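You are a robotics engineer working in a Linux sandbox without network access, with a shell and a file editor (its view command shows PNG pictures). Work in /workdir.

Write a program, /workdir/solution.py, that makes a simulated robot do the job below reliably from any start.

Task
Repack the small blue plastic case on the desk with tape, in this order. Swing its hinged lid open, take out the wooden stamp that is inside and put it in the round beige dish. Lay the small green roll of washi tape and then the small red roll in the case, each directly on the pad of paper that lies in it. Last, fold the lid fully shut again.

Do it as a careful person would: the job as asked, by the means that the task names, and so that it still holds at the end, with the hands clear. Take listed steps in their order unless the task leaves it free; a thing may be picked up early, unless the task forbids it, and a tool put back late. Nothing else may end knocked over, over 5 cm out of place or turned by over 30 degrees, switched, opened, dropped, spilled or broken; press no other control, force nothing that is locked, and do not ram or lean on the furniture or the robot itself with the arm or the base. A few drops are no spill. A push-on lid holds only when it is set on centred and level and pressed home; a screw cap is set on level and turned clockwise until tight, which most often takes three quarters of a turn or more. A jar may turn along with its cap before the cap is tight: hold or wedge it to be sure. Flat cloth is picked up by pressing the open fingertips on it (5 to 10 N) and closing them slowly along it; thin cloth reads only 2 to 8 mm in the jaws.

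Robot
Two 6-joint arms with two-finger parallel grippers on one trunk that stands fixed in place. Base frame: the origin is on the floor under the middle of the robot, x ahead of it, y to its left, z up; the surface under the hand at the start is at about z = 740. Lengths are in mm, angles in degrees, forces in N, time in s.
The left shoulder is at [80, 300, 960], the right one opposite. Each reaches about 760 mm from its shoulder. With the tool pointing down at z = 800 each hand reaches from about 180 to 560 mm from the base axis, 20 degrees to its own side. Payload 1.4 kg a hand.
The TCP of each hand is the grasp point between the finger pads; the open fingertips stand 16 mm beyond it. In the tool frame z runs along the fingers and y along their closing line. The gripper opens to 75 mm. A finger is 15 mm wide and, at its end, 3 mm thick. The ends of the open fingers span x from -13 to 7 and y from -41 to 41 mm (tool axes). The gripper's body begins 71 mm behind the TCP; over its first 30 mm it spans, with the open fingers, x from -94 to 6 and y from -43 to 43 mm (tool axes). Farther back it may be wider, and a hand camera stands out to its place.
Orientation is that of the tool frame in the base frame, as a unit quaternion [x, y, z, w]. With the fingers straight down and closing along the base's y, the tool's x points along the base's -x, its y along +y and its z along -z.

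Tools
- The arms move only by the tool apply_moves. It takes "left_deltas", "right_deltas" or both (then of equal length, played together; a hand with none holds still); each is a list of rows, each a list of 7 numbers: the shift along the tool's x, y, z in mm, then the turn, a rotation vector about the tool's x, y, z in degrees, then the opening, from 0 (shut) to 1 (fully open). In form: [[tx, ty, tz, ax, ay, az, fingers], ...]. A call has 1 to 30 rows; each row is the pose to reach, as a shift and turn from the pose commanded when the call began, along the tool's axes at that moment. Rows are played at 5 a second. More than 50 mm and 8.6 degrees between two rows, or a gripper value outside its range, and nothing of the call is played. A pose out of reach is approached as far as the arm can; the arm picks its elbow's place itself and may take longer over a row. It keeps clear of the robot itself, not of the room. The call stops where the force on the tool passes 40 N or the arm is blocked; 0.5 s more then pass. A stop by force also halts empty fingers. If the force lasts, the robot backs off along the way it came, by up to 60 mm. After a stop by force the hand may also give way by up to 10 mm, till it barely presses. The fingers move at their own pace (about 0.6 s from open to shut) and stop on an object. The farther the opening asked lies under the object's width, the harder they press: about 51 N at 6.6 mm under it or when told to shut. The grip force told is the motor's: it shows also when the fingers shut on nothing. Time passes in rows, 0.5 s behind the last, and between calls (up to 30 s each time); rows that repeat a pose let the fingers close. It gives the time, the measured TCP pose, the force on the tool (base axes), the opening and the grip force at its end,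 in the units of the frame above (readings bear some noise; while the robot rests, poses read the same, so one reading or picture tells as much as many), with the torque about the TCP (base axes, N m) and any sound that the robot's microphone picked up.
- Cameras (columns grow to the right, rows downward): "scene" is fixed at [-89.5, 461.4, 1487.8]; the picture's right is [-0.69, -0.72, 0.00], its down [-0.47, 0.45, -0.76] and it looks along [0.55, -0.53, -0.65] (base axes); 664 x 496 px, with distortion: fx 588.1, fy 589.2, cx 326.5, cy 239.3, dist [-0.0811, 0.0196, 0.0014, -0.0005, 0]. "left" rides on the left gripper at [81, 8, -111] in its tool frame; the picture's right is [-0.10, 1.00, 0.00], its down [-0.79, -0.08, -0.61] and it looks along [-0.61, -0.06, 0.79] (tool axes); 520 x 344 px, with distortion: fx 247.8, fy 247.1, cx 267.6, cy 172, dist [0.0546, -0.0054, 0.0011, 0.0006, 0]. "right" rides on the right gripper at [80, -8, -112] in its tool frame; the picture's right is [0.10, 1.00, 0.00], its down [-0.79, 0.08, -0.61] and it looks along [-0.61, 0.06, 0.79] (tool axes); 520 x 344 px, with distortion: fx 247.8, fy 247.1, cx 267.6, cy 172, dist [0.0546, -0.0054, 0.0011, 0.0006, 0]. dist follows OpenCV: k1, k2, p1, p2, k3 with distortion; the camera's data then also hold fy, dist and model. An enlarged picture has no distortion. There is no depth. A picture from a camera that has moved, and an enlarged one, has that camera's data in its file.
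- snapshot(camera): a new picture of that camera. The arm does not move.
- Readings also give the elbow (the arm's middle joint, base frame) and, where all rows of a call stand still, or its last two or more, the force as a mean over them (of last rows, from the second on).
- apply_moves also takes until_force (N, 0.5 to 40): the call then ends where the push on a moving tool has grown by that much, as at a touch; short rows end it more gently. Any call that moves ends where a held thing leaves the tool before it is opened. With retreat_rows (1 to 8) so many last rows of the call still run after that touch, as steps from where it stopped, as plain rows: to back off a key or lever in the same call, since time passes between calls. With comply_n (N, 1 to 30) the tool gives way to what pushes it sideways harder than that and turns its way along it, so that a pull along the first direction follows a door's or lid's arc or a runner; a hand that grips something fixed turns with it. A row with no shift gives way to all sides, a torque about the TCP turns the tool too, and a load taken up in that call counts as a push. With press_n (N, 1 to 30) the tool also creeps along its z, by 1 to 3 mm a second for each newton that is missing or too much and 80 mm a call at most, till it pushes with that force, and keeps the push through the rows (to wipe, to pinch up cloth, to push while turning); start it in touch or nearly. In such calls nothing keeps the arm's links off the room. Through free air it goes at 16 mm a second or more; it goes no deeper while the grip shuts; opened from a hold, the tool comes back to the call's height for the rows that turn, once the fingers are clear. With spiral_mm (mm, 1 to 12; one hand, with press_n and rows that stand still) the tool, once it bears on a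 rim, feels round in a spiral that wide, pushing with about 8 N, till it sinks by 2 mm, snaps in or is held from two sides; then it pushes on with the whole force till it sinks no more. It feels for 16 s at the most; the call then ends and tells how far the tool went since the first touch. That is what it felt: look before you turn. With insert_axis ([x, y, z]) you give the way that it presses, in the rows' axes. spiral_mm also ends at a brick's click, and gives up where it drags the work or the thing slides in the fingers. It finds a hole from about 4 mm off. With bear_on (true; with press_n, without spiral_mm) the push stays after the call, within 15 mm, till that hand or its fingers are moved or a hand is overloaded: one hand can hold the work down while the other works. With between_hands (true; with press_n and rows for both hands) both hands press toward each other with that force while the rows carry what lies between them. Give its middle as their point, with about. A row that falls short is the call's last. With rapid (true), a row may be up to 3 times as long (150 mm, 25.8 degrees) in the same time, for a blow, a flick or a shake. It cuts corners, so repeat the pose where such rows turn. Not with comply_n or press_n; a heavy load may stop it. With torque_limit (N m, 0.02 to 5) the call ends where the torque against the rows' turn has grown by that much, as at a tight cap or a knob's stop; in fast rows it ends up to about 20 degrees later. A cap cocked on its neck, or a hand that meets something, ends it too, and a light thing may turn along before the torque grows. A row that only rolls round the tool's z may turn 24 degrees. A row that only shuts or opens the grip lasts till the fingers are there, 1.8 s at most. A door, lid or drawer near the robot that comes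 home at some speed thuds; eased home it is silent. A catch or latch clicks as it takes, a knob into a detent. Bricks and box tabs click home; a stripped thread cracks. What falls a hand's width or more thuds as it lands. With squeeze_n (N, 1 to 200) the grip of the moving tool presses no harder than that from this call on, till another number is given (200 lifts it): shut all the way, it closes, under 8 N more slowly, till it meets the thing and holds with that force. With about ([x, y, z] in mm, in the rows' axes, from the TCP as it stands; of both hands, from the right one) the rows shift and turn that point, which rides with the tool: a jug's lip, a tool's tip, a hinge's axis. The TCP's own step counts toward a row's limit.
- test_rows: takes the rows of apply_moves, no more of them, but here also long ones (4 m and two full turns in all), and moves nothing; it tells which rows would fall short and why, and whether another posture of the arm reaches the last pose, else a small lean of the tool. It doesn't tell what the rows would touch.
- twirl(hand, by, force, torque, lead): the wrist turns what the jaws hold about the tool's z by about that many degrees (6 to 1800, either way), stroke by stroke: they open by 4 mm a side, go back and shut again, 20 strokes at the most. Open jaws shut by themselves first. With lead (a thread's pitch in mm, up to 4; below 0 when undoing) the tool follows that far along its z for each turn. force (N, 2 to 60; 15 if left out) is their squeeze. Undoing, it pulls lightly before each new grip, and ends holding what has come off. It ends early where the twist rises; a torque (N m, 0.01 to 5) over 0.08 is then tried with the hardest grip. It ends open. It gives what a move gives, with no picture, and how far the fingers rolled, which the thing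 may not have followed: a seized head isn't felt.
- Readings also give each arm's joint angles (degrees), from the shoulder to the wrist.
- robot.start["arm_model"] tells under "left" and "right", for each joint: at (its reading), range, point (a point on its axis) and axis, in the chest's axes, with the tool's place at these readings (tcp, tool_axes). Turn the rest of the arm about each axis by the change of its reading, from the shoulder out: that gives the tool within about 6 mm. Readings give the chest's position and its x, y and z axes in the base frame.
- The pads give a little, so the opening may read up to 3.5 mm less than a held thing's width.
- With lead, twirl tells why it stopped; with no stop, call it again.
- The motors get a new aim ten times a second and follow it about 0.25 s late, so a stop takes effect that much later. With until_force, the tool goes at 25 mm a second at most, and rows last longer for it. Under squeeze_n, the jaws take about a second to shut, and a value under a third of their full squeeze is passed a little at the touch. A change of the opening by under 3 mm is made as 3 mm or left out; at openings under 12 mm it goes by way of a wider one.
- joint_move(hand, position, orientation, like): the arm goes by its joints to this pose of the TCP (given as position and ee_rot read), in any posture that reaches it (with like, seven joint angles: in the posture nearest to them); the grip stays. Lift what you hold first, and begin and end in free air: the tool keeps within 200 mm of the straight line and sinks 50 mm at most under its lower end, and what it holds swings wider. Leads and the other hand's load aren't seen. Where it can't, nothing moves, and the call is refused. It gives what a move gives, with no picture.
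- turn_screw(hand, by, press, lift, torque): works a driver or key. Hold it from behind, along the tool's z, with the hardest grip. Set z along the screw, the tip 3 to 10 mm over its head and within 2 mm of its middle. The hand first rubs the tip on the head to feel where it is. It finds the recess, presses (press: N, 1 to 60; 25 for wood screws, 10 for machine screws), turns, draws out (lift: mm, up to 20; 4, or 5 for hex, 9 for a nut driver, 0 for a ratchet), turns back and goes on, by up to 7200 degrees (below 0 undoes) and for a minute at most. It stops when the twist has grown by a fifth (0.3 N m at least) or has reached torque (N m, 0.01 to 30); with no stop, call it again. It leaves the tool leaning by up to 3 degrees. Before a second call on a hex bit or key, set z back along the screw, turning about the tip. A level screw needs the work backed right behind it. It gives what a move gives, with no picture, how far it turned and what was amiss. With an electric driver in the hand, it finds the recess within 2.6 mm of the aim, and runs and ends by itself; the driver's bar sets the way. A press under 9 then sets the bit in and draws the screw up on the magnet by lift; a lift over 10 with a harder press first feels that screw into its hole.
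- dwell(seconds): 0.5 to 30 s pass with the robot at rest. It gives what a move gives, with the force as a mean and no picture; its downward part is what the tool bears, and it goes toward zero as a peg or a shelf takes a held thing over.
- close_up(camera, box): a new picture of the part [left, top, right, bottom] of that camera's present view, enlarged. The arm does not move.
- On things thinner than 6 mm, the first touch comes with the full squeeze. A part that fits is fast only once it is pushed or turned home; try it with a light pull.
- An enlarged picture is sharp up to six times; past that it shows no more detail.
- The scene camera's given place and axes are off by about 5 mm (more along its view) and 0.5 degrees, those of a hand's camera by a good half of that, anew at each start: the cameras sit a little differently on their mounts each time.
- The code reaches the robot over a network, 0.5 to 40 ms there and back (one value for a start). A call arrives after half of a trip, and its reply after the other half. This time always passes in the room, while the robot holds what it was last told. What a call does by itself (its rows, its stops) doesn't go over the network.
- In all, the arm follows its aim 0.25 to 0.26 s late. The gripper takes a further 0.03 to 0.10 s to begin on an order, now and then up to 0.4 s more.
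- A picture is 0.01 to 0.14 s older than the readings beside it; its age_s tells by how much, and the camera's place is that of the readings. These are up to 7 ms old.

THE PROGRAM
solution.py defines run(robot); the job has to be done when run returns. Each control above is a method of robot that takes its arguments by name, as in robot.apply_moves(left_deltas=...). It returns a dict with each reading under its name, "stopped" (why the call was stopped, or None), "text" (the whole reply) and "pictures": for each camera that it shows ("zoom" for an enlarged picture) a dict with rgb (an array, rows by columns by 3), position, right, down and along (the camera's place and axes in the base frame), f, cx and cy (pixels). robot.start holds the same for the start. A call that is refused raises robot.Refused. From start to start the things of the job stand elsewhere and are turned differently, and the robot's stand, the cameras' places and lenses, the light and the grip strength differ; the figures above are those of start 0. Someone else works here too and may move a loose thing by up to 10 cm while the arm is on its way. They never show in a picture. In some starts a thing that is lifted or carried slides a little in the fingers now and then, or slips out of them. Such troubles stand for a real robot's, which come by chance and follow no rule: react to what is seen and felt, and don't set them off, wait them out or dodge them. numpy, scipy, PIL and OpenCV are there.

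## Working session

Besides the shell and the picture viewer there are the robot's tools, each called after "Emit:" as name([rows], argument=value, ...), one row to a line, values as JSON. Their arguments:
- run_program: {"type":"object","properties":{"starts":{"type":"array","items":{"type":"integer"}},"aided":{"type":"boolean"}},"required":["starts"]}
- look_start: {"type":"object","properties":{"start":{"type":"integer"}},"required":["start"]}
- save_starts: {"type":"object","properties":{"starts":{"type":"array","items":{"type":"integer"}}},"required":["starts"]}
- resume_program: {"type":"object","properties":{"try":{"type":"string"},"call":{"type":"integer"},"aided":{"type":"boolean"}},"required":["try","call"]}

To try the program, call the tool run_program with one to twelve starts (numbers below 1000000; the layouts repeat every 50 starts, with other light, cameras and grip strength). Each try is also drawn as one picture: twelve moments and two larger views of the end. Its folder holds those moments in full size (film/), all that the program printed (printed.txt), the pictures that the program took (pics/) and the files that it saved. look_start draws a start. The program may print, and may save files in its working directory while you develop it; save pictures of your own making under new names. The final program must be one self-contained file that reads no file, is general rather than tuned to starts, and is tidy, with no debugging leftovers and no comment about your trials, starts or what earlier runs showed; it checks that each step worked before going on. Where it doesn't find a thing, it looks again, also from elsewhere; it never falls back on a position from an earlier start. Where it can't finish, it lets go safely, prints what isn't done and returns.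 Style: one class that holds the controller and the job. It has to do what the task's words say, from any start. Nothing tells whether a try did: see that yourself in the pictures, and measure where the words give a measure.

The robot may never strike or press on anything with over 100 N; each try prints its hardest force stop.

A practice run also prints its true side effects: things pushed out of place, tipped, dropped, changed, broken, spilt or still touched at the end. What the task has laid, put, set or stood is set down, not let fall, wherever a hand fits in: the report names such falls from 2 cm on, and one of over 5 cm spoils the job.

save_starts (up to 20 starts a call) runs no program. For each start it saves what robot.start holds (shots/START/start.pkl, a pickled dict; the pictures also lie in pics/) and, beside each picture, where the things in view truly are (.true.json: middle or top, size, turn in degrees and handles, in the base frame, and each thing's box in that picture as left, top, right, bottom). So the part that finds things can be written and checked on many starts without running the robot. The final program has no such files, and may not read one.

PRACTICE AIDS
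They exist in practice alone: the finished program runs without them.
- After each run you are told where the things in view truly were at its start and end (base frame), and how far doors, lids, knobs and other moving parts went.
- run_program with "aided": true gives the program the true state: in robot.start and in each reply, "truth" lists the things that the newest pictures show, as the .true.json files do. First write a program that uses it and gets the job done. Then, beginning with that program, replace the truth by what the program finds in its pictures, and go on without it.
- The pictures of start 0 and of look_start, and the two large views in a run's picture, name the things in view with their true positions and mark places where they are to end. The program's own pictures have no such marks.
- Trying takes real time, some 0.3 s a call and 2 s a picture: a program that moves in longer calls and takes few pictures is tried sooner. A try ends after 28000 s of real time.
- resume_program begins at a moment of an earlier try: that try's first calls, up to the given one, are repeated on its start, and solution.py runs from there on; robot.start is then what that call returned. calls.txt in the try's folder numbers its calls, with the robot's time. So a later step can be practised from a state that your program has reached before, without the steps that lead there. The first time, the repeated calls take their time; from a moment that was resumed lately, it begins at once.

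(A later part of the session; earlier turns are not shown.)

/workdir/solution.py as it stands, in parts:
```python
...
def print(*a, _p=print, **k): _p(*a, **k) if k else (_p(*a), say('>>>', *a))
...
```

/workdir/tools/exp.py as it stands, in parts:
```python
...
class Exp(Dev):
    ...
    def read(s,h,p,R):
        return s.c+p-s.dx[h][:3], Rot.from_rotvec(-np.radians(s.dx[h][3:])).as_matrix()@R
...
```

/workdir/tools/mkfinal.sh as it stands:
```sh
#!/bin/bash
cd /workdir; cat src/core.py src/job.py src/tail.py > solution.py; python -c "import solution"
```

Emit:
run_program(starts=[102,104,105,106,107,108,121,127], aided=true)

```text
start 102: the program ran to its end; ended at 333 s after 165 calls; force stops 0; side effects: none; picture: runs/050_start102/film.png
truly, at the start (base frame, mm): autumn leaves project case lid middle [409.0, 20.0, 798.0], turned to -0.0 degrees (shut 0.0, open 170.0); rubber stamp middle [410.0, 20.0, 771.0], turned -180.0 degrees; sorting dish middle [441.0, 186.0, 758.0], turned -174.0 degrees; washi tape middle [310.0, -273.0, 747.0], turned -173.0 degrees; paper pad middle [410.0, 20.0, 750.0], turned -90.0 degrees; washi tape middle [461.0, -116.0, 747.0], turned -127.0 degrees; sequin packet middle [486.0, 435.0, 875.0], turned 179.0 degrees; sequin packet middle [482.0, 437.0, 846.0], turned 180.0 degrees; class card middle [350.0, -380.0, 741.0], turned -180.0 degrees; sequin packet middle [486.0, 436.0, 817.0], turned 178.0 degrees; basket middle [485.0, 440.0, 802.0], turned -90.0 degrees; sequin packet middle [481.0, 443.0, 788.0], turned -179.0 degrees; sequin packet middle [482.0, 439.0, 759.0], turned -178.0 degrees; stapler arm middle [585.0, 289.0, 781.0], turned to -0.0 degrees (shut 0.0, open 9.0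); stapler middle [585.0, 290.0, 756.0], turned -100.0 degrees; coloured pencil middle [598.0, 164.0, 910.0], turned -176.0 degrees
truly, at the end (base frame, mm): autumn leaves project case lid middle [403.0, 23.0, 798.0], turned to -0.0 degrees (shut 0.0, open 170.0); rubber stamp middle [441.0, 187.0, 760.0], turned 163.0 degrees; sorting dish middle [443.0, 186.0, 758.0], turned -174.0 degrees; washi tape middle [388.0, 44.0, 763.0], turned 136.0 degrees; paper pad middle [415.0, 25.0, 750.0], turned -87.0 degrees; washi tape middle [425.0, 4.0, 763.0], turned 149.0 degrees; sequin packet middle [486.0, 435.0, 875.0], turned 179.0 degrees; sequin packet middle [482.0, 437.0, 846.0], turned 180.0 degrees; class card middle [350.0, -380.0, 741.0], turned -180.0 degrees; sequin packet middle [486.0, 436.0, 817.0], turned 178.0 degrees; basket middle [485.0, 440.0, 802.0], turned -90.0 degrees; sequin packet middle [481.0, 443.0, 788.0], turned -179.0 degrees; gel pen middle [605.0, -159.0, 979.0], turned -31.0 degrees; sequin packet middle [482.0, 439.0, 759.0], turned -178.0 degrees; gel pen middle [620.0, -268.0, 1006.0], turned 180.0 degrees; gel pen middle [617.0, -190.0, 1006.0], turned -177.0 degrees
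truly, parts that move: autumn leaves project case lid turns from 0 (shut) to 170 (open) degrees: -0 at the start, -0 to 105.8 on the way, -0 at the end; stapler arm turns from 0 (shut) to 9 (open) degrees: -0 at the start, -0 to -0 on the way, -0 at the end
The case is repacked and shut.

start 104: the program ran to its end; ended at 333 s after 169 calls; force stops 0; side effects: none; picture: runs/050_start104/film.png
truly, at the start (base frame, mm): autumn leaves project case lid middle [509.0, -30.0, 798.0], turned to -0.0 degrees (shut 0.0, open 170.0); rubber stamp middle [510.0, -30.0, 771.0], turned -180.0 degrees; sorting dish middle [519.0, 133.0, 758.0], turned -82.0 degrees; washi tape middle [473.0, -273.0, 747.0], turned 95.0 degrees; paper pad middle [510.0, -30.0, 750.0], turned -90.0 degrees; washi tape middle [569.0, -393.0, 747.0], turned -101.0 degrees; class card middle [450.0, -430.0, 741.0], turned -180.0 degrees; sequin packet middle [586.0, 385.0, 875.0], turned 179.0 degrees; sequin packet middle [582.0, 387.0, 846.0], turned 180.0 degrees; sequin packet middle [586.0, 386.0, 817.0], turned 178.0 degrees; sequin packet middle [581.0, 393.0, 788.0], turned -179.0 degrees; basket middle [585.0, 390.0, 802.0], turned -90.0 degrees; sequin packet middle [582.0, 389.0, 759.0], turned -178.0 degrees; stapler arm middle [685.0, 239.0, 781.0], turned to -0.0 degrees (shut 0.0, open 9.0); project case middle [510.0, -30.0, 768.0], turned -90.0 degrees; stapler middle [685.0, 240.0, 756.0], turned -100.0 degrees
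truly, at the end (base frame, mm): autumn leaves project case lid middle [482.0, -31.0, 798.0], turned to -0.0 degrees (shut 0.0, open 170.0); rubber stamp middle [519.0, 134.0, 760.0], turned 161.0 degrees; sorting dish middle [519.0, 133.0, 758.0], turned -82.0 degrees; washi tape middle [466.0, -8.0, 763.0], turned 115.0 degrees; paper pad middle [493.0, -31.0, 750.0], turned -89.0 degrees; washi tape middle [507.0, -54.0, 763.0], turned -100.0 degrees; sequin packet middle [586.0, 385.0, 875.0], turned 179.0 degrees; sequin packet middle [582.0, 387.0, 846.0], turned 180.0 degrees; class card middle [450.0, -430.0, 741.0], turned -180.0 degrees; basket middle [585.0, 390.0, 802.0], turned -90.0 degrees; gel pen middle [705.0, -209.0, 979.0], turned -31.0 degrees; gel pen middle [720.0, -318.0, 1006.0], turned 180.0 degrees; gel pen middle [717.0, -240.0, 1006.0], turned -177.0 degrees; coloured pencil middle [698.0, 114.0, 910.0], turned -176.0 degrees; stapler arm middle [685.0, 239.0, 781.0], turned to -0.0 degrees (shut 0.0, open 9.0); gel pen middle [720.0, -350.0, 1006.0], turned 180.0 degrees
truly, parts that move: autumn leaves project case lid turns from 0 (shut) to 170 (open) degrees: -0 at the start, -0 to 105.1 on the way, -0 at the end; stapler arm turns from 0 (shut) to 9 (open) degrees: -0 at the start, -0 to -0 on the way, -0 at the end
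The case is repacked and shut.

start 105: the program ran to its end; ended at 330 s after 164 calls; force stops 0; side effects: none; picture: runs/050_start105/film.png
truly, at the start (base frame, mm): autumn leaves project case lid middle [459.0, 70.0, 798.0], turned to -0.0 degrees (shut 0.0, open 170.0); rubber stamp middle [460.0, 70.0, 771.0], turned -180.0 degrees; sorting dish middle [371.0, 240.0, 758.0], turned -163.0 degrees; washi tape middle [425.0, -75.0, 747.0], turned -23.0 degrees; paper pad middle [460.0, 70.0, 750.0], turned -90.0 degrees; washi tape middle [360.0, -185.0, 747.0], turned 107.0 degrees; class card middle [400.0, -330.0, 741.0], turned -180.0 degrees; sequin packet middle [536.0, 485.0, 875.0], turned 179.0 degrees; sequin packet middle [532.0, 487.0, 846.0], turned 180.0 degrees; sequin packet middle [536.0, 486.0, 817.0], turned 178.0 degrees; basket middle [535.0, 490.0, 802.0], turned -90.0 degrees; sequin packet middle [531.0, 493.0, 788.0], turned -179.0 degrees; sequin packet middle [532.0, 489.0, 759.0], turned -178.0 degrees; stapler arm middle [635.0, 339.0, 781.0], turned to -0.0 degrees (shut 0.0, open 9.0); coloured pencil middle [648.0, 214.0, 910.0], turned -176.0 degrees; coloured pencil middle [646.0, 198.0, 910.0], turned -117.0 degrees
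truly, at the end (base frame, mm): autumn leaves project case lid middle [453.0, 72.0, 798.0], turned to -0.0 degrees (shut 0.0, open 170.0); rubber stamp middle [369.0, 241.0, 760.0], turned 171.0 degrees; sorting dish middle [374.0, 239.0, 758.0], turned -162.0 degrees; washi tape middle [438.0, 95.0, 763.0], turned -47.0 degrees; paper pad middle [464.0, 72.0, 750.0], turned -91.0 degrees; washi tape middle [477.0, 49.0, 763.0], turned 55.0 degrees; sequin packet middle [536.0, 485.0, 875.0], turned 179.0 degrees; class card middle [400.0, -330.0, 741.0], turned -180.0 degrees; sequin packet middle [532.0, 487.0, 846.0], turned 180.0 degrees; sequin packet middle [536.0, 486.0, 817.0], turned 178.0 degrees; basket middle [535.0, 490.0, 802.0], turned -90.0 degrees; sequin packet middle [531.0, 493.0, 788.0], turned -179.0 degrees; sequin packet middle [532.0, 489.0, 759.0], turned -178.0 degrees; gel pen middle [655.0, -109.0, 979.0], turned -31.0 degrees; gel pen middle [670.0, -218.0, 1006.0], turned 180.0 degrees; gel pen middle [667.0, -140.0, 1006.0], turned -177.0 degrees
truly, parts that move: autumn leaves project case lid turns from 0 (shut) to 170 (open) degrees: -0 at the start, -0 to 106 on the way, -0 at the end; stapler arm turns from 0 (shut) to 9 (open) degrees: -0 at the start, -0 to -0 on the way, -0 at the end
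The case is repacked and shut.

start 106: the program ran to its end; ended at 339 s after 173 calls; force stops 0; side effects: none; picture: runs/050_start106/film.png
truly, at the start (base frame, mm): autumn leaves project case lid middle [509.0, -30.0, 798.0], turned to -0.0 degrees (shut 0.0, open 170.0); rubber stamp middle [510.0, -30.0, 771.0], turned -180.0 degrees; sorting dish middle [467.0, 132.0, 758.0], turned -53.0 degrees; washi tape middle [554.0, -206.0, 747.0], turned -138.0 degrees; paper pad middle [510.0, -30.0, 750.0], turned -90.0 degrees; washi tape middle [410.0, -269.0, 747.0], turned 28.0 degrees; class card middle [450.0, -430.0, 741.0], turned -180.0 degrees; sequin packet middle [586.0, 385.0, 875.0], turned 179.0 degrees; sequin packet middle [582.0, 387.0, 846.0], turned 180.0 degrees; sequin packet middle [586.0, 386.0, 817.0], turned 178.0 degrees; sequin packet middle [581.0, 393.0, 788.0], turned -179.0 degrees; basket middle [585.0, 390.0, 802.0], turned -90.0 degrees; sequin packet middle [582.0, 389.0, 759.0], turned -178.0 degrees; stapler arm middle [685.0, 239.0, 781.0], turned to -0.0 degrees (shut 0.0, open 9.0); project case middle [510.0, -30.0, 768.0], turned -90.0 degrees; stapler middle [685.0, 240.0, 756.0], turned -100.0 degrees
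truly, at the end (base frame, mm): autumn leaves project case lid middle [482.0, -31.0, 798.0], turned to -0.0 degrees (shut 0.0, open 170.0); rubber stamp middle [467.0, 130.0, 760.0], turned 161.0 degrees; sorting dish middle [468.0, 131.0, 758.0], turned -53.0 degrees; washi tape middle [466.0, -10.0, 763.0], turned -119.0 degrees; paper pad middle [493.0, -30.0, 750.0], turned -89.0 degrees; washi tape middle [506.0, -52.0, 763.0], turned 13.0 degrees; sequin packet middle [586.0, 385.0, 875.0], turned 179.0 degrees; class card middle [450.0, -430.0, 741.0], turned -180.0 degrees; sequin packet middle [582.0, 387.0, 846.0], turned 180.0 degrees; basket middle [585.0, 390.0, 802.0], turned -90.0 degrees; gel pen middle [705.0, -209.0, 979.0], turned -31.0 degrees; gel pen middle [720.0, -318.0, 1006.0], turned 180.0 degrees; gel pen middle [717.0, -240.0, 1006.0], turned -177.0 degrees; coloured pencil middle [698.0, 114.0, 910.0], turned -176.0 degrees; stapler arm middle [685.0, 239.0, 781.0], turned to -0.0 degrees (shut 0.0, open 9.0); gel pen middle [720.0, -350.0, 1006.0], turned 180.0 degrees
truly, parts that move: autumn leaves project case lid turns from 0 (shut) to 170 (open) degrees: -0 at the start, -0 to 104.3 on the way, -0 at the end; stapler arm turns from 0 (shut) to 9 (open) degrees: -0 at the start, -0 to -0 on the way, -0 at the end
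Trying to lay the green roll in the case: the green roll is no longer where it was
The case is repacked and shut.

start 107: the program ran to its end; ended at 357 s after 180 calls; force stops 0; side effects: none; picture: runs/050_start107/film.png
truly, at the start (base frame, mm): autumn leaves project case lid middle [459.0, -30.0, 798.0], turned to -0.0 degrees (shut 0.0, open 170.0); rubber stamp middle [460.0, -30.0, 771.0], turned -180.0 degrees; sorting dish middle [366.0, 309.0, 758.0], turned -75.0 degrees; washi tape middle [420.0, -322.0, 747.0], turned -137.0 degrees; paper pad middle [460.0, -30.0, 750.0], turned -90.0 degrees; washi tape middle [562.0, -321.0, 747.0], turned 113.0 degrees; sequin packet middle [536.0, 385.0, 875.0], turned 179.0 degrees; sequin packet middle [532.0, 387.0, 846.0], turned 180.0 degrees; sequin packet middle [536.0, 386.0, 817.0], turned 178.0 degrees; sequin packet middle [531.0, 393.0, 788.0], turned -179.0 degrees; basket middle [535.0, 390.0, 802.0], turned -90.0 degrees; class card middle [400.0, -430.0, 741.0], turned -180.0 degrees; sequin packet middle [532.0, 389.0, 759.0], turned -178.0 degrees; stapler arm middle [635.0, 239.0, 781.0], turned to -0.0 degrees (shut 0.0, open 9.0); stapler middle [635.0, 240.0, 756.0], turned -100.0 degrees; gel pen middle [655.0, -209.0, 979.0], turned -31.0 degrees
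truly, at the end (base frame, mm): autumn leaves project case lid middle [450.0, -36.0, 798.0], turned to -0.0 degrees (shut 0.0, open 170.0); rubber stamp middle [369.0, 308.0, 760.0], turned 180.0 degrees; sorting dish middle [371.0, 309.0, 758.0], turned -76.0 degrees; washi tape middle [439.0, -15.0, 763.0], turned -118.0 degrees; paper pad middle [461.0, -37.0, 750.0], turned -91.0 degrees; washi tape middle [475.0, -61.0, 763.0], turned 101.0 degrees; sequin packet middle [536.0, 385.0, 875.0], turned 179.0 degrees; sequin packet middle [532.0, 387.0, 846.0], turned 180.0 degrees; class card middle [400.0, -430.0, 741.0], turned 180.0 degrees; sequin packet middle [536.0, 386.0, 817.0], turned 178.0 degrees; basket middle [535.0, 390.0, 802.0], turned -90.0 degrees; sequin packet middle [531.0, 393.0, 788.0], turned -179.0 degrees; sequin packet middle [532.0, 389.0, 759.0], turned -178.0 degrees; coloured pencil middle [648.0, 114.0, 910.0], turned -176.0 degrees; stapler arm middle [635.0, 239.0, 781.0], turned to -0.0 degrees (shut 0.0, open 9.0); coloured pencil middle [646.0, 98.0, 910.0], turned -117.0 degrees
truly, parts that move: autumn leaves project case lid turns from 0 (shut) to 170 (open) degrees: -0 at the start, -0 to 106.2 on the way, -0 at the end; stapler arm turns from 0 (shut) to 9 (open) degrees: -0 at the start, -0 to -0 on the way, -0 at the end
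Trying to put the stamp in the dish: stopped in row 5 (left hand): the held thing left the tool; the commanded pose is now the measured one
The case is repacked and shut.

start 108: the program ran to its end; ended at 378 s after 189 calls; force stops 0; side effects: none; picture: runs/050_start108/film.png
truly, at the start (base frame, mm): autumn leaves project case lid middle [459.0, -30.0, 798.0], turned to -0.0 degrees (shut 0.0, open 170.0); rubber stamp middle [460.0, -30.0, 771.0], turned -180.0 degrees; sorting dish middle [429.0, 189.0, 758.0], turned -147.0 degrees; washi tape middle [423.0, -254.0, 747.0], turned 168.0 degrees; paper pad middle [460.0, -30.0, 750.0], turned -90.0 degrees; washi tape middle [523.0, -411.0, 747.0], turned -169.0 degrees; sequin packet middle [536.0, 385.0, 875.0], turned 179.0 degrees; sequin packet middle [532.0, 387.0, 846.0], turned 180.0 degrees; sequin packet middle [536.0, 386.0, 817.0], turned 178.0 degrees; sequin packet middle [531.0, 393.0, 788.0], turned -179.0 degrees; basket middle [535.0, 390.0, 802.0], turned -90.0 degrees; class card middle [400.0, -430.0, 741.0], turned -180.0 degrees; sequin packet middle [532.0, 389.0, 759.0], turned -178.0 degrees; stapler arm middle [635.0, 239.0, 781.0], turned to -0.0 degrees (shut 0.0, open 9.0); stapler middle [635.0, 240.0, 756.0], turned -100.0 degrees; gel pen middle [655.0, -209.0, 979.0], turned -31.0 degrees
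truly, at the end (base frame, mm): autumn leaves project case lid middle [454.0, -34.0, 798.0], turned to -0.0 degrees (shut 0.0, open 170.0); rubber stamp middle [434.0, 192.0, 760.0], turned 173.0 degrees; sorting dish middle [432.0, 190.0, 758.0], turned -148.0 degrees; washi tape middle [439.0, -11.0, 763.0], turned 179.0 degrees; paper pad middle [465.0, -31.0, 750.0], turned -88.0 degrees; washi tape middle [480.0, -56.0, 763.0], turned -107.0 degrees; sequin packet middle [536.0, 385.0, 875.0], turned 179.0 degrees; class card middle [400.0, -430.0, 741.0], turned -180.0 degrees; sequin packet middle [532.0, 387.0, 846.0], turned 180.0 degrees; sequin packet middle [536.0, 386.0, 817.0], turned 178.0 degrees; basket middle [535.0, 390.0, 802.0], turned -90.0 degrees; sequin packet middle [531.0, 393.0, 788.0], turned -179.0 degrees; sequin packet middle [532.0, 389.0, 759.0], turned -178.0 degrees; gel pen middle [655.0, -209.0, 979.0], turned -31.0 degrees; gel pen middle [670.0, -318.0, 1006.0], turned 180.0 degrees; gel pen middle [667.0, -240.0, 1006.0], turned -177.0 degrees
truly, parts that move: autumn leaves project case lid turns from 0 (shut) to 170 (open) degrees: -0 at the start, -0 to 105.7 on the way, -0 at the end; stapler arm turns from 0 (shut) to 9 (open) degrees: -0 at the start, -0 to -0 on the way, -0 at the end; copier cassette slides from 0 (shut) to 200 (open) mm: 0 at the start, 0 to 0 on the way, 0 at the end
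Trying to lay the red roll in the case: the red roll is no longer where it was
The case is repacked and shut.

start 121: the program ran to its end; ended at 365 s after 182 calls; force stops 0; side effects: none; picture: runs/050_start121/film.png
truly, at the start (base frame, mm): autumn leaves project case lid middle [459.0, -30.0, 798.0], turned to -0.0 degrees (shut 0.0, open 170.0); rubber stamp middle [460.0, -30.0, 771.0], turned -180.0 degrees; sorting dish middle [445.0, 192.0, 758.0], turned 19.0 degrees; washi tape middle [410.0, -317.0, 747.0], turned 44.0 degrees; paper pad middle [460.0, -30.0, 750.0], turned -90.0 degrees; washi tape middle [535.0, -160.0, 747.0], turned -89.0 degrees; sequin packet middle [536.0, 385.0, 875.0], turned 179.0 degrees; sequin packet middle [532.0, 387.0, 846.0], turned 180.0 degrees; sequin packet middle [536.0, 386.0, 817.0], turned 178.0 degrees; sequin packet middle [531.0, 393.0, 788.0], turned -179.0 degrees; basket middle [535.0, 390.0, 802.0], turned -90.0 degrees; class card middle [400.0, -430.0, 741.0], turned -180.0 degrees; sequin packet middle [532.0, 389.0, 759.0], turned -178.0 degrees; stapler arm middle [635.0, 239.0, 781.0], turned to -0.0 degrees (shut 0.0, open 9.0); stapler middle [635.0, 240.0, 756.0], turned -100.0 degrees; gel pen middle [655.0, -209.0, 979.0], turned -31.0 degrees
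truly, at the end (base frame, mm): autumn leaves project case lid middle [456.0, -31.0, 798.0], turned to -0.0 degrees (shut 0.0, open 170.0); rubber stamp middle [444.0, 192.0, 760.0], turned 174.0 degrees; sorting dish middle [446.0, 192.0, 758.0], turned 19.0 degrees; washi tape middle [439.0, -12.0, 763.0], turned 74.0 degrees; paper pad middle [468.0, -31.0, 750.0], turned -86.0 degrees; washi tape middle [484.0, -51.0, 763.0], turned -164.0 degrees; class card middle [400.0, -430.0, 741.0], turned -180.0 degrees; sequin packet middle [536.0, 385.0, 875.0], turned 179.0 degrees; sequin packet middle [532.0, 387.0, 846.0], turned 180.0 degrees; sequin packet middle [536.0, 386.0, 817.0], turned 178.0 degrees; basket middle [535.0, 390.0, 802.0], turned -90.0 degrees; gel pen middle [655.0, -209.0, 979.0], turned -31.0 degrees; gel pen middle [670.0, -318.0, 1006.0], turned 180.0 degrees; gel pen middle [667.0, -240.0, 1006.0], turned -177.0 degrees; sequin packet middle [532.0, 389.0, 759.0], turned -178.0 degrees; gel pen middle [670.0, -350.0, 1006.0], turned 180.0 degrees
truly, parts that move: autumn leaves project case lid turns from 0 (shut) to 170 (open) degrees: -0 at the start, -0 to 106.1 on the way, -0 at the end; stapler arm turns from 0 (shut) to 9 (open) degrees: -0 at the start, -0 to -0 on the way, -0 at the end
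Trying to lay the red roll in the case: stopped in row 6 (right hand): the held thing left the tool; the commanded pose is now the measured one
The case is repacked and shut.

start 127: the program ran to its end; ended at 327 s after 168 calls; force stops 0; side effects: none; picture: runs/050_start127/film.png
truly, at the start (base frame, mm): autumn leaves project case lid middle [509.0, 70.0, 798.0], turned to -0.0 degrees (shut 0.0, open 170.0); rubber stamp middle [510.0, 70.0, 771.0], turned -180.0 degrees; sorting dish middle [454.0, 287.0, 758.0], turned -12.0 degrees; washi tape middle [446.0, -75.0, 747.0], turned 29.0 degrees; paper pad middle [510.0, 70.0, 750.0], turned -90.0 degrees; washi tape middle [494.0, -169.0, 747.0], turned -140.0 degrees; class card middle [450.0, -330.0, 741.0], turned -180.0 degrees; sequin packet middle [586.0, 485.0, 875.0], turned 179.0 degrees; sequin packet middle [582.0, 487.0, 846.0], turned 180.0 degrees; sequin packet middle [586.0, 486.0, 817.0], turned 178.0 degrees; basket middle [585.0, 490.0, 802.0], turned -90.0 degrees; sequin packet middle [581.0, 493.0, 788.0], turned -179.0 degrees; project case middle [510.0, 70.0, 768.0], turned -90.0 degrees; sequin packet middle [582.0, 489.0, 759.0], turned -178.0 degrees; stapler arm middle [685.0, 339.0, 781.0], turned to -0.0 degrees (shut 0.0, open 9.0); coloured pencil middle [698.0, 214.0, 910.0], turned -176.0 degrees
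truly, at the end (base frame, mm): autumn leaves project case lid middle [484.0, 71.0, 798.0], turned to -0.0 degrees (shut 0.0, open 170.0); rubber stamp middle [457.0, 289.0, 760.0], turned 179.0 degrees; sorting dish middle [455.0, 287.0, 758.0], turned -12.0 degrees; washi tape middle [471.0, 92.0, 763.0], turned -3.0 degrees; paper pad middle [496.0, 70.0, 750.0], turned -92.0 degrees; washi tape middle [509.0, 47.0, 763.0], turned -170.0 degrees; sequin packet middle [586.0, 485.0, 875.0], turned 179.0 degrees; sequin packet middle [582.0, 487.0, 846.0], turned 180.0 degrees; class card middle [450.0, -330.0, 741.0], turned -180.0 degrees; sequin packet middle [586.0, 486.0, 817.0], turned 178.0 degrees; basket middle [585.0, 490.0, 802.0], turned -90.0 degrees; sequin packet middle [581.0, 493.0, 788.0], turned -179.0 degrees; sequin packet middle [582.0, 489.0, 759.0], turned -178.0 degrees; stapler arm middle [685.0, 339.0, 781.0], turned to -0.0 degrees (shut 0.0, open 9.0); coloured pencil middle [698.0, 214.0, 910.0], turned -176.0 degrees; coloured pencil middle [712.0, 220.0, 910.0], turned 124.0 degrees
truly, parts that move: autumn leaves project case lid turns from 0 (shut) to 170 (open) degrees: -0 at the start, -0 to 106.9 on the way, -0 at the end; stapler arm turns from 0 (shut) to 9 (open) degrees: -0 at the start, -0 to -0 on the way, -0 at the end
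The case is repacked and shut.
```

```bash
cd /workdir && cp -r src keep/src_050 && tools/mkfinal.sh && wc solution.py && awk 'length>120' solution.py; python -m pyflakes solution.py 2>&1 | head; python - <<'EOF'
import ast,re
s=open('/workdir/solution.py').read(); t=ast.parse(s)
names=[n.name for n in ast.walk(t) if isinstance(n,ast.FunctionDef)]
for n in names:
    if len(re.findall(r'\b'+n+r'\b',s))<2: print('unused fn',n)
for n in t.body:
    if isinstance(n,ast.Assign):
        for x in ast.walk(n.targets[0]):
            if isinstance(x,ast.Name) and len(re.findall(r'\b'+x.id+r'\b',s))<2: print('unused const',x.id)
for a in set(re.findall(r'self\.(\w+)',s)):
    if len(re.findall(r'self\.'+a+r'\b',s))<2 and a not in names: print('attr once',a)
print([n.name for n in t.body if isinstance(n,ast.ClassDef)], re.findall(r'open\(|import os|pickle|truth',s))
EOF
grep -n "print" solution.py; tail -8 solution.py
```

```text
 1314  8515 70286 solution.py
python3.13: No module named pyflakes
unused fn __init__
['Repacker'] []
1293:                print(f"Trying to {words}: {setback}")
1310:        print("Not done: " + "; ".join(undone) if undone else "The case is repacked and shut.")
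        undone = [words for words, _ in steps]
        if not self.attempt("clear the hands", self.withdraw):
            undone.append("clear the hands")
        print("Not done: " + "; ".join(undone) if undone else "The case is repacked and shut.")


def run(robot):
    Repacker(robot).run()
```

Emit:
run_program(starts=[100,101])

```text
start 100: the program ran to its end; ended at 316 s after 164 calls; force stops 0; side effects: none; picture: runs/051_start100/film.png
truly, at the start (base frame, mm): autumn leaves project case lid middle [409.0, 20.0, 798.0], turned to -0.0 degrees (shut 0.0, open 170.0); rubber stamp middle [410.0, 20.0, 771.0], turned -180.0 degrees; sorting dish middle [378.0, 229.0, 758.0], turned -152.0 degrees; washi tape middle [357.0, -144.0, 747.0], turned 161.0 degrees; paper pad middle [410.0, 20.0, 750.0], turned -90.0 degrees; washi tape middle [522.0, -246.0, 747.0], turned 97.0 degrees; sequin packet middle [486.0, 435.0, 875.0], turned 179.0 degrees; sequin packet middle [482.0, 437.0, 846.0], turned 180.0 degrees; class card middle [350.0, -380.0, 741.0], turned -180.0 degrees; sequin packet middle [486.0, 436.0, 817.0], turned 178.0 degrees; basket middle [485.0, 440.0, 802.0], turned -90.0 degrees; sequin packet middle [481.0, 443.0, 788.0], turned -179.0 degrees; sequin packet middle [482.0, 439.0, 759.0], turned -178.0 degrees; stapler arm middle [585.0, 289.0, 781.0], turned to -0.0 degrees (shut 0.0, open 9.0); stapler middle [585.0, 290.0, 756.0], turned -100.0 degrees; coloured pencil middle [598.0, 164.0, 910.0], turned -176.0 degrees
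truly, at the end (base frame, mm): autumn leaves project case lid middle [402.0, 21.0, 798.0], turned to -0.0 degrees (shut 0.0, open 170.0); rubber stamp middle [378.0, 231.0, 760.0], turned 171.0 degrees; sorting dish middle [381.0, 229.0, 758.0], turned -152.0 degrees; washi tape middle [389.0, 44.0, 763.0], turned 139.0 degrees; paper pad middle [413.0, 21.0, 750.0], turned -92.0 degrees; washi tape middle [425.0, -2.0, 763.0], turned 90.0 degrees; sequin packet middle [486.0, 435.0, 875.0], turned 179.0 degrees; sequin packet middle [482.0, 437.0, 846.0], turned 180.0 degrees; sequin packet middle [486.0, 436.0, 817.0], turned 178.0 degrees; class card middle [350.0, -380.0, 741.0], turned -180.0 degrees; basket middle [485.0, 440.0, 802.0], turned -90.0 degrees; sequin packet middle [482.0, 439.0, 759.0], turned -178.0 degrees; coloured pencil middle [598.0, 164.0, 910.0], turned -176.0 degrees; stapler arm middle [585.0, 289.0, 781.0], turned to -0.0 degrees (shut 0.0, open 9.0); gel pen middle [605.0, -159.0, 979.0], turned -31.0 degrees; coloured pencil middle [596.0, 148.0, 910.0], turned -117.0 degrees
truly, parts that move: autumn leaves project case lid turns from 0 (shut) to 170 (open) degrees: -0 at the start, -0 to 105.3 on the way, -0 at the end; stapler arm turns from 0 (shut) to 9 (open) degrees: -0 at the start, -0 to -0 on the way, -0 at the end
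The case is repacked and shut.

start 101: the program ran to its end; ended at 325 s after 164 calls; force stops 0; side effects: none; picture: runs/051_start101/film.png
truly, at the start (base frame, mm): autumn leaves project case lid middle [459.0, 20.0, 798.0], turned to -0.0 degrees (shut 0.0, open 170.0); rubber stamp middle [460.0, 20.0, 771.0], turned -180.0 degrees; sorting dish middle [430.0, 244.0, 758.0], turned -64.0 degrees; washi tape middle [390.0, -263.0, 747.0], turned -9.0 degrees; paper pad middle [460.0, 20.0, 750.0], turned -90.0 degrees; washi tape middle [535.0, -223.0, 747.0], turned 105.0 degrees; class card middle [400.0, -380.0, 741.0], turned -180.0 degrees; sequin packet middle [536.0, 435.0, 875.0], turned 179.0 degrees; sequin packet middle [532.0, 437.0, 846.0], turned 180.0 degrees; sequin packet middle [536.0, 436.0, 817.0], turned 178.0 degrees; basket middle [535.0, 440.0, 802.0], turned -90.0 degrees; sequin packet middle [531.0, 443.0, 788.0], turned -179.0 degrees; sequin packet middle [532.0, 439.0, 759.0], turned -178.0 degrees; stapler arm middle [635.0, 289.0, 781.0], turned to -0.0 degrees (shut 0.0, open 9.0); stapler middle [635.0, 290.0, 756.0], turned -100.0 degrees; coloured pencil middle [648.0, 164.0, 910.0], turned -176.0 degrees
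truly, at the end (base frame, mm): autumn leaves project case lid middle [454.0, 21.0, 798.0], turned to -0.0 degrees (shut 0.0, open 170.0); rubber stamp middle [439.0, 242.0, 760.0], turned 169.0 degrees; sorting dish middle [432.0, 244.0, 758.0], turned -63.0 degrees; washi tape middle [440.0, 42.0, 763.0], turned -3.0 degrees; paper pad middle [465.0, 20.0, 750.0], turned -92.0 degrees; washi tape middle [477.0, -4.0, 763.0], turned 87.0 degrees; sequin packet middle [536.0, 435.0, 875.0], turned 179.0 degrees; sequin packet middle [532.0, 437.0, 846.0], turned 180.0 degrees; class card middle [400.0, -380.0, 741.0], turned -180.0 degrees; sequin packet middle [536.0, 436.0, 817.0], turned 178.0 degrees; basket middle [535.0, 440.0, 802.0], turned -90.0 degrees; sequin packet middle [531.0, 443.0, 788.0], turned -179.0 degrees; sequin packet middle [532.0, 439.0, 759.0], turned -178.0 degrees; gel pen middle [655.0, -159.0, 979.0], turned -31.0 degrees; stapler arm middle [635.0, 289.0, 781.0], turned to -0.0 degrees (shut 0.0, open 9.0); gel pen middle [670.0, -268.0, 1006.0], turned 180.0 degrees
truly, parts that move: autumn leaves project case lid turns from 0 (shut) to 170 (open) degrees: -0 at the start, -0 to 106.1 on the way, -0 at the end; stapler arm turns from 0 (shut) to 9 (open) degrees: -0 at the start, -0 to -0 on the way, -0 at the end
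The case is repacked and shut.
```

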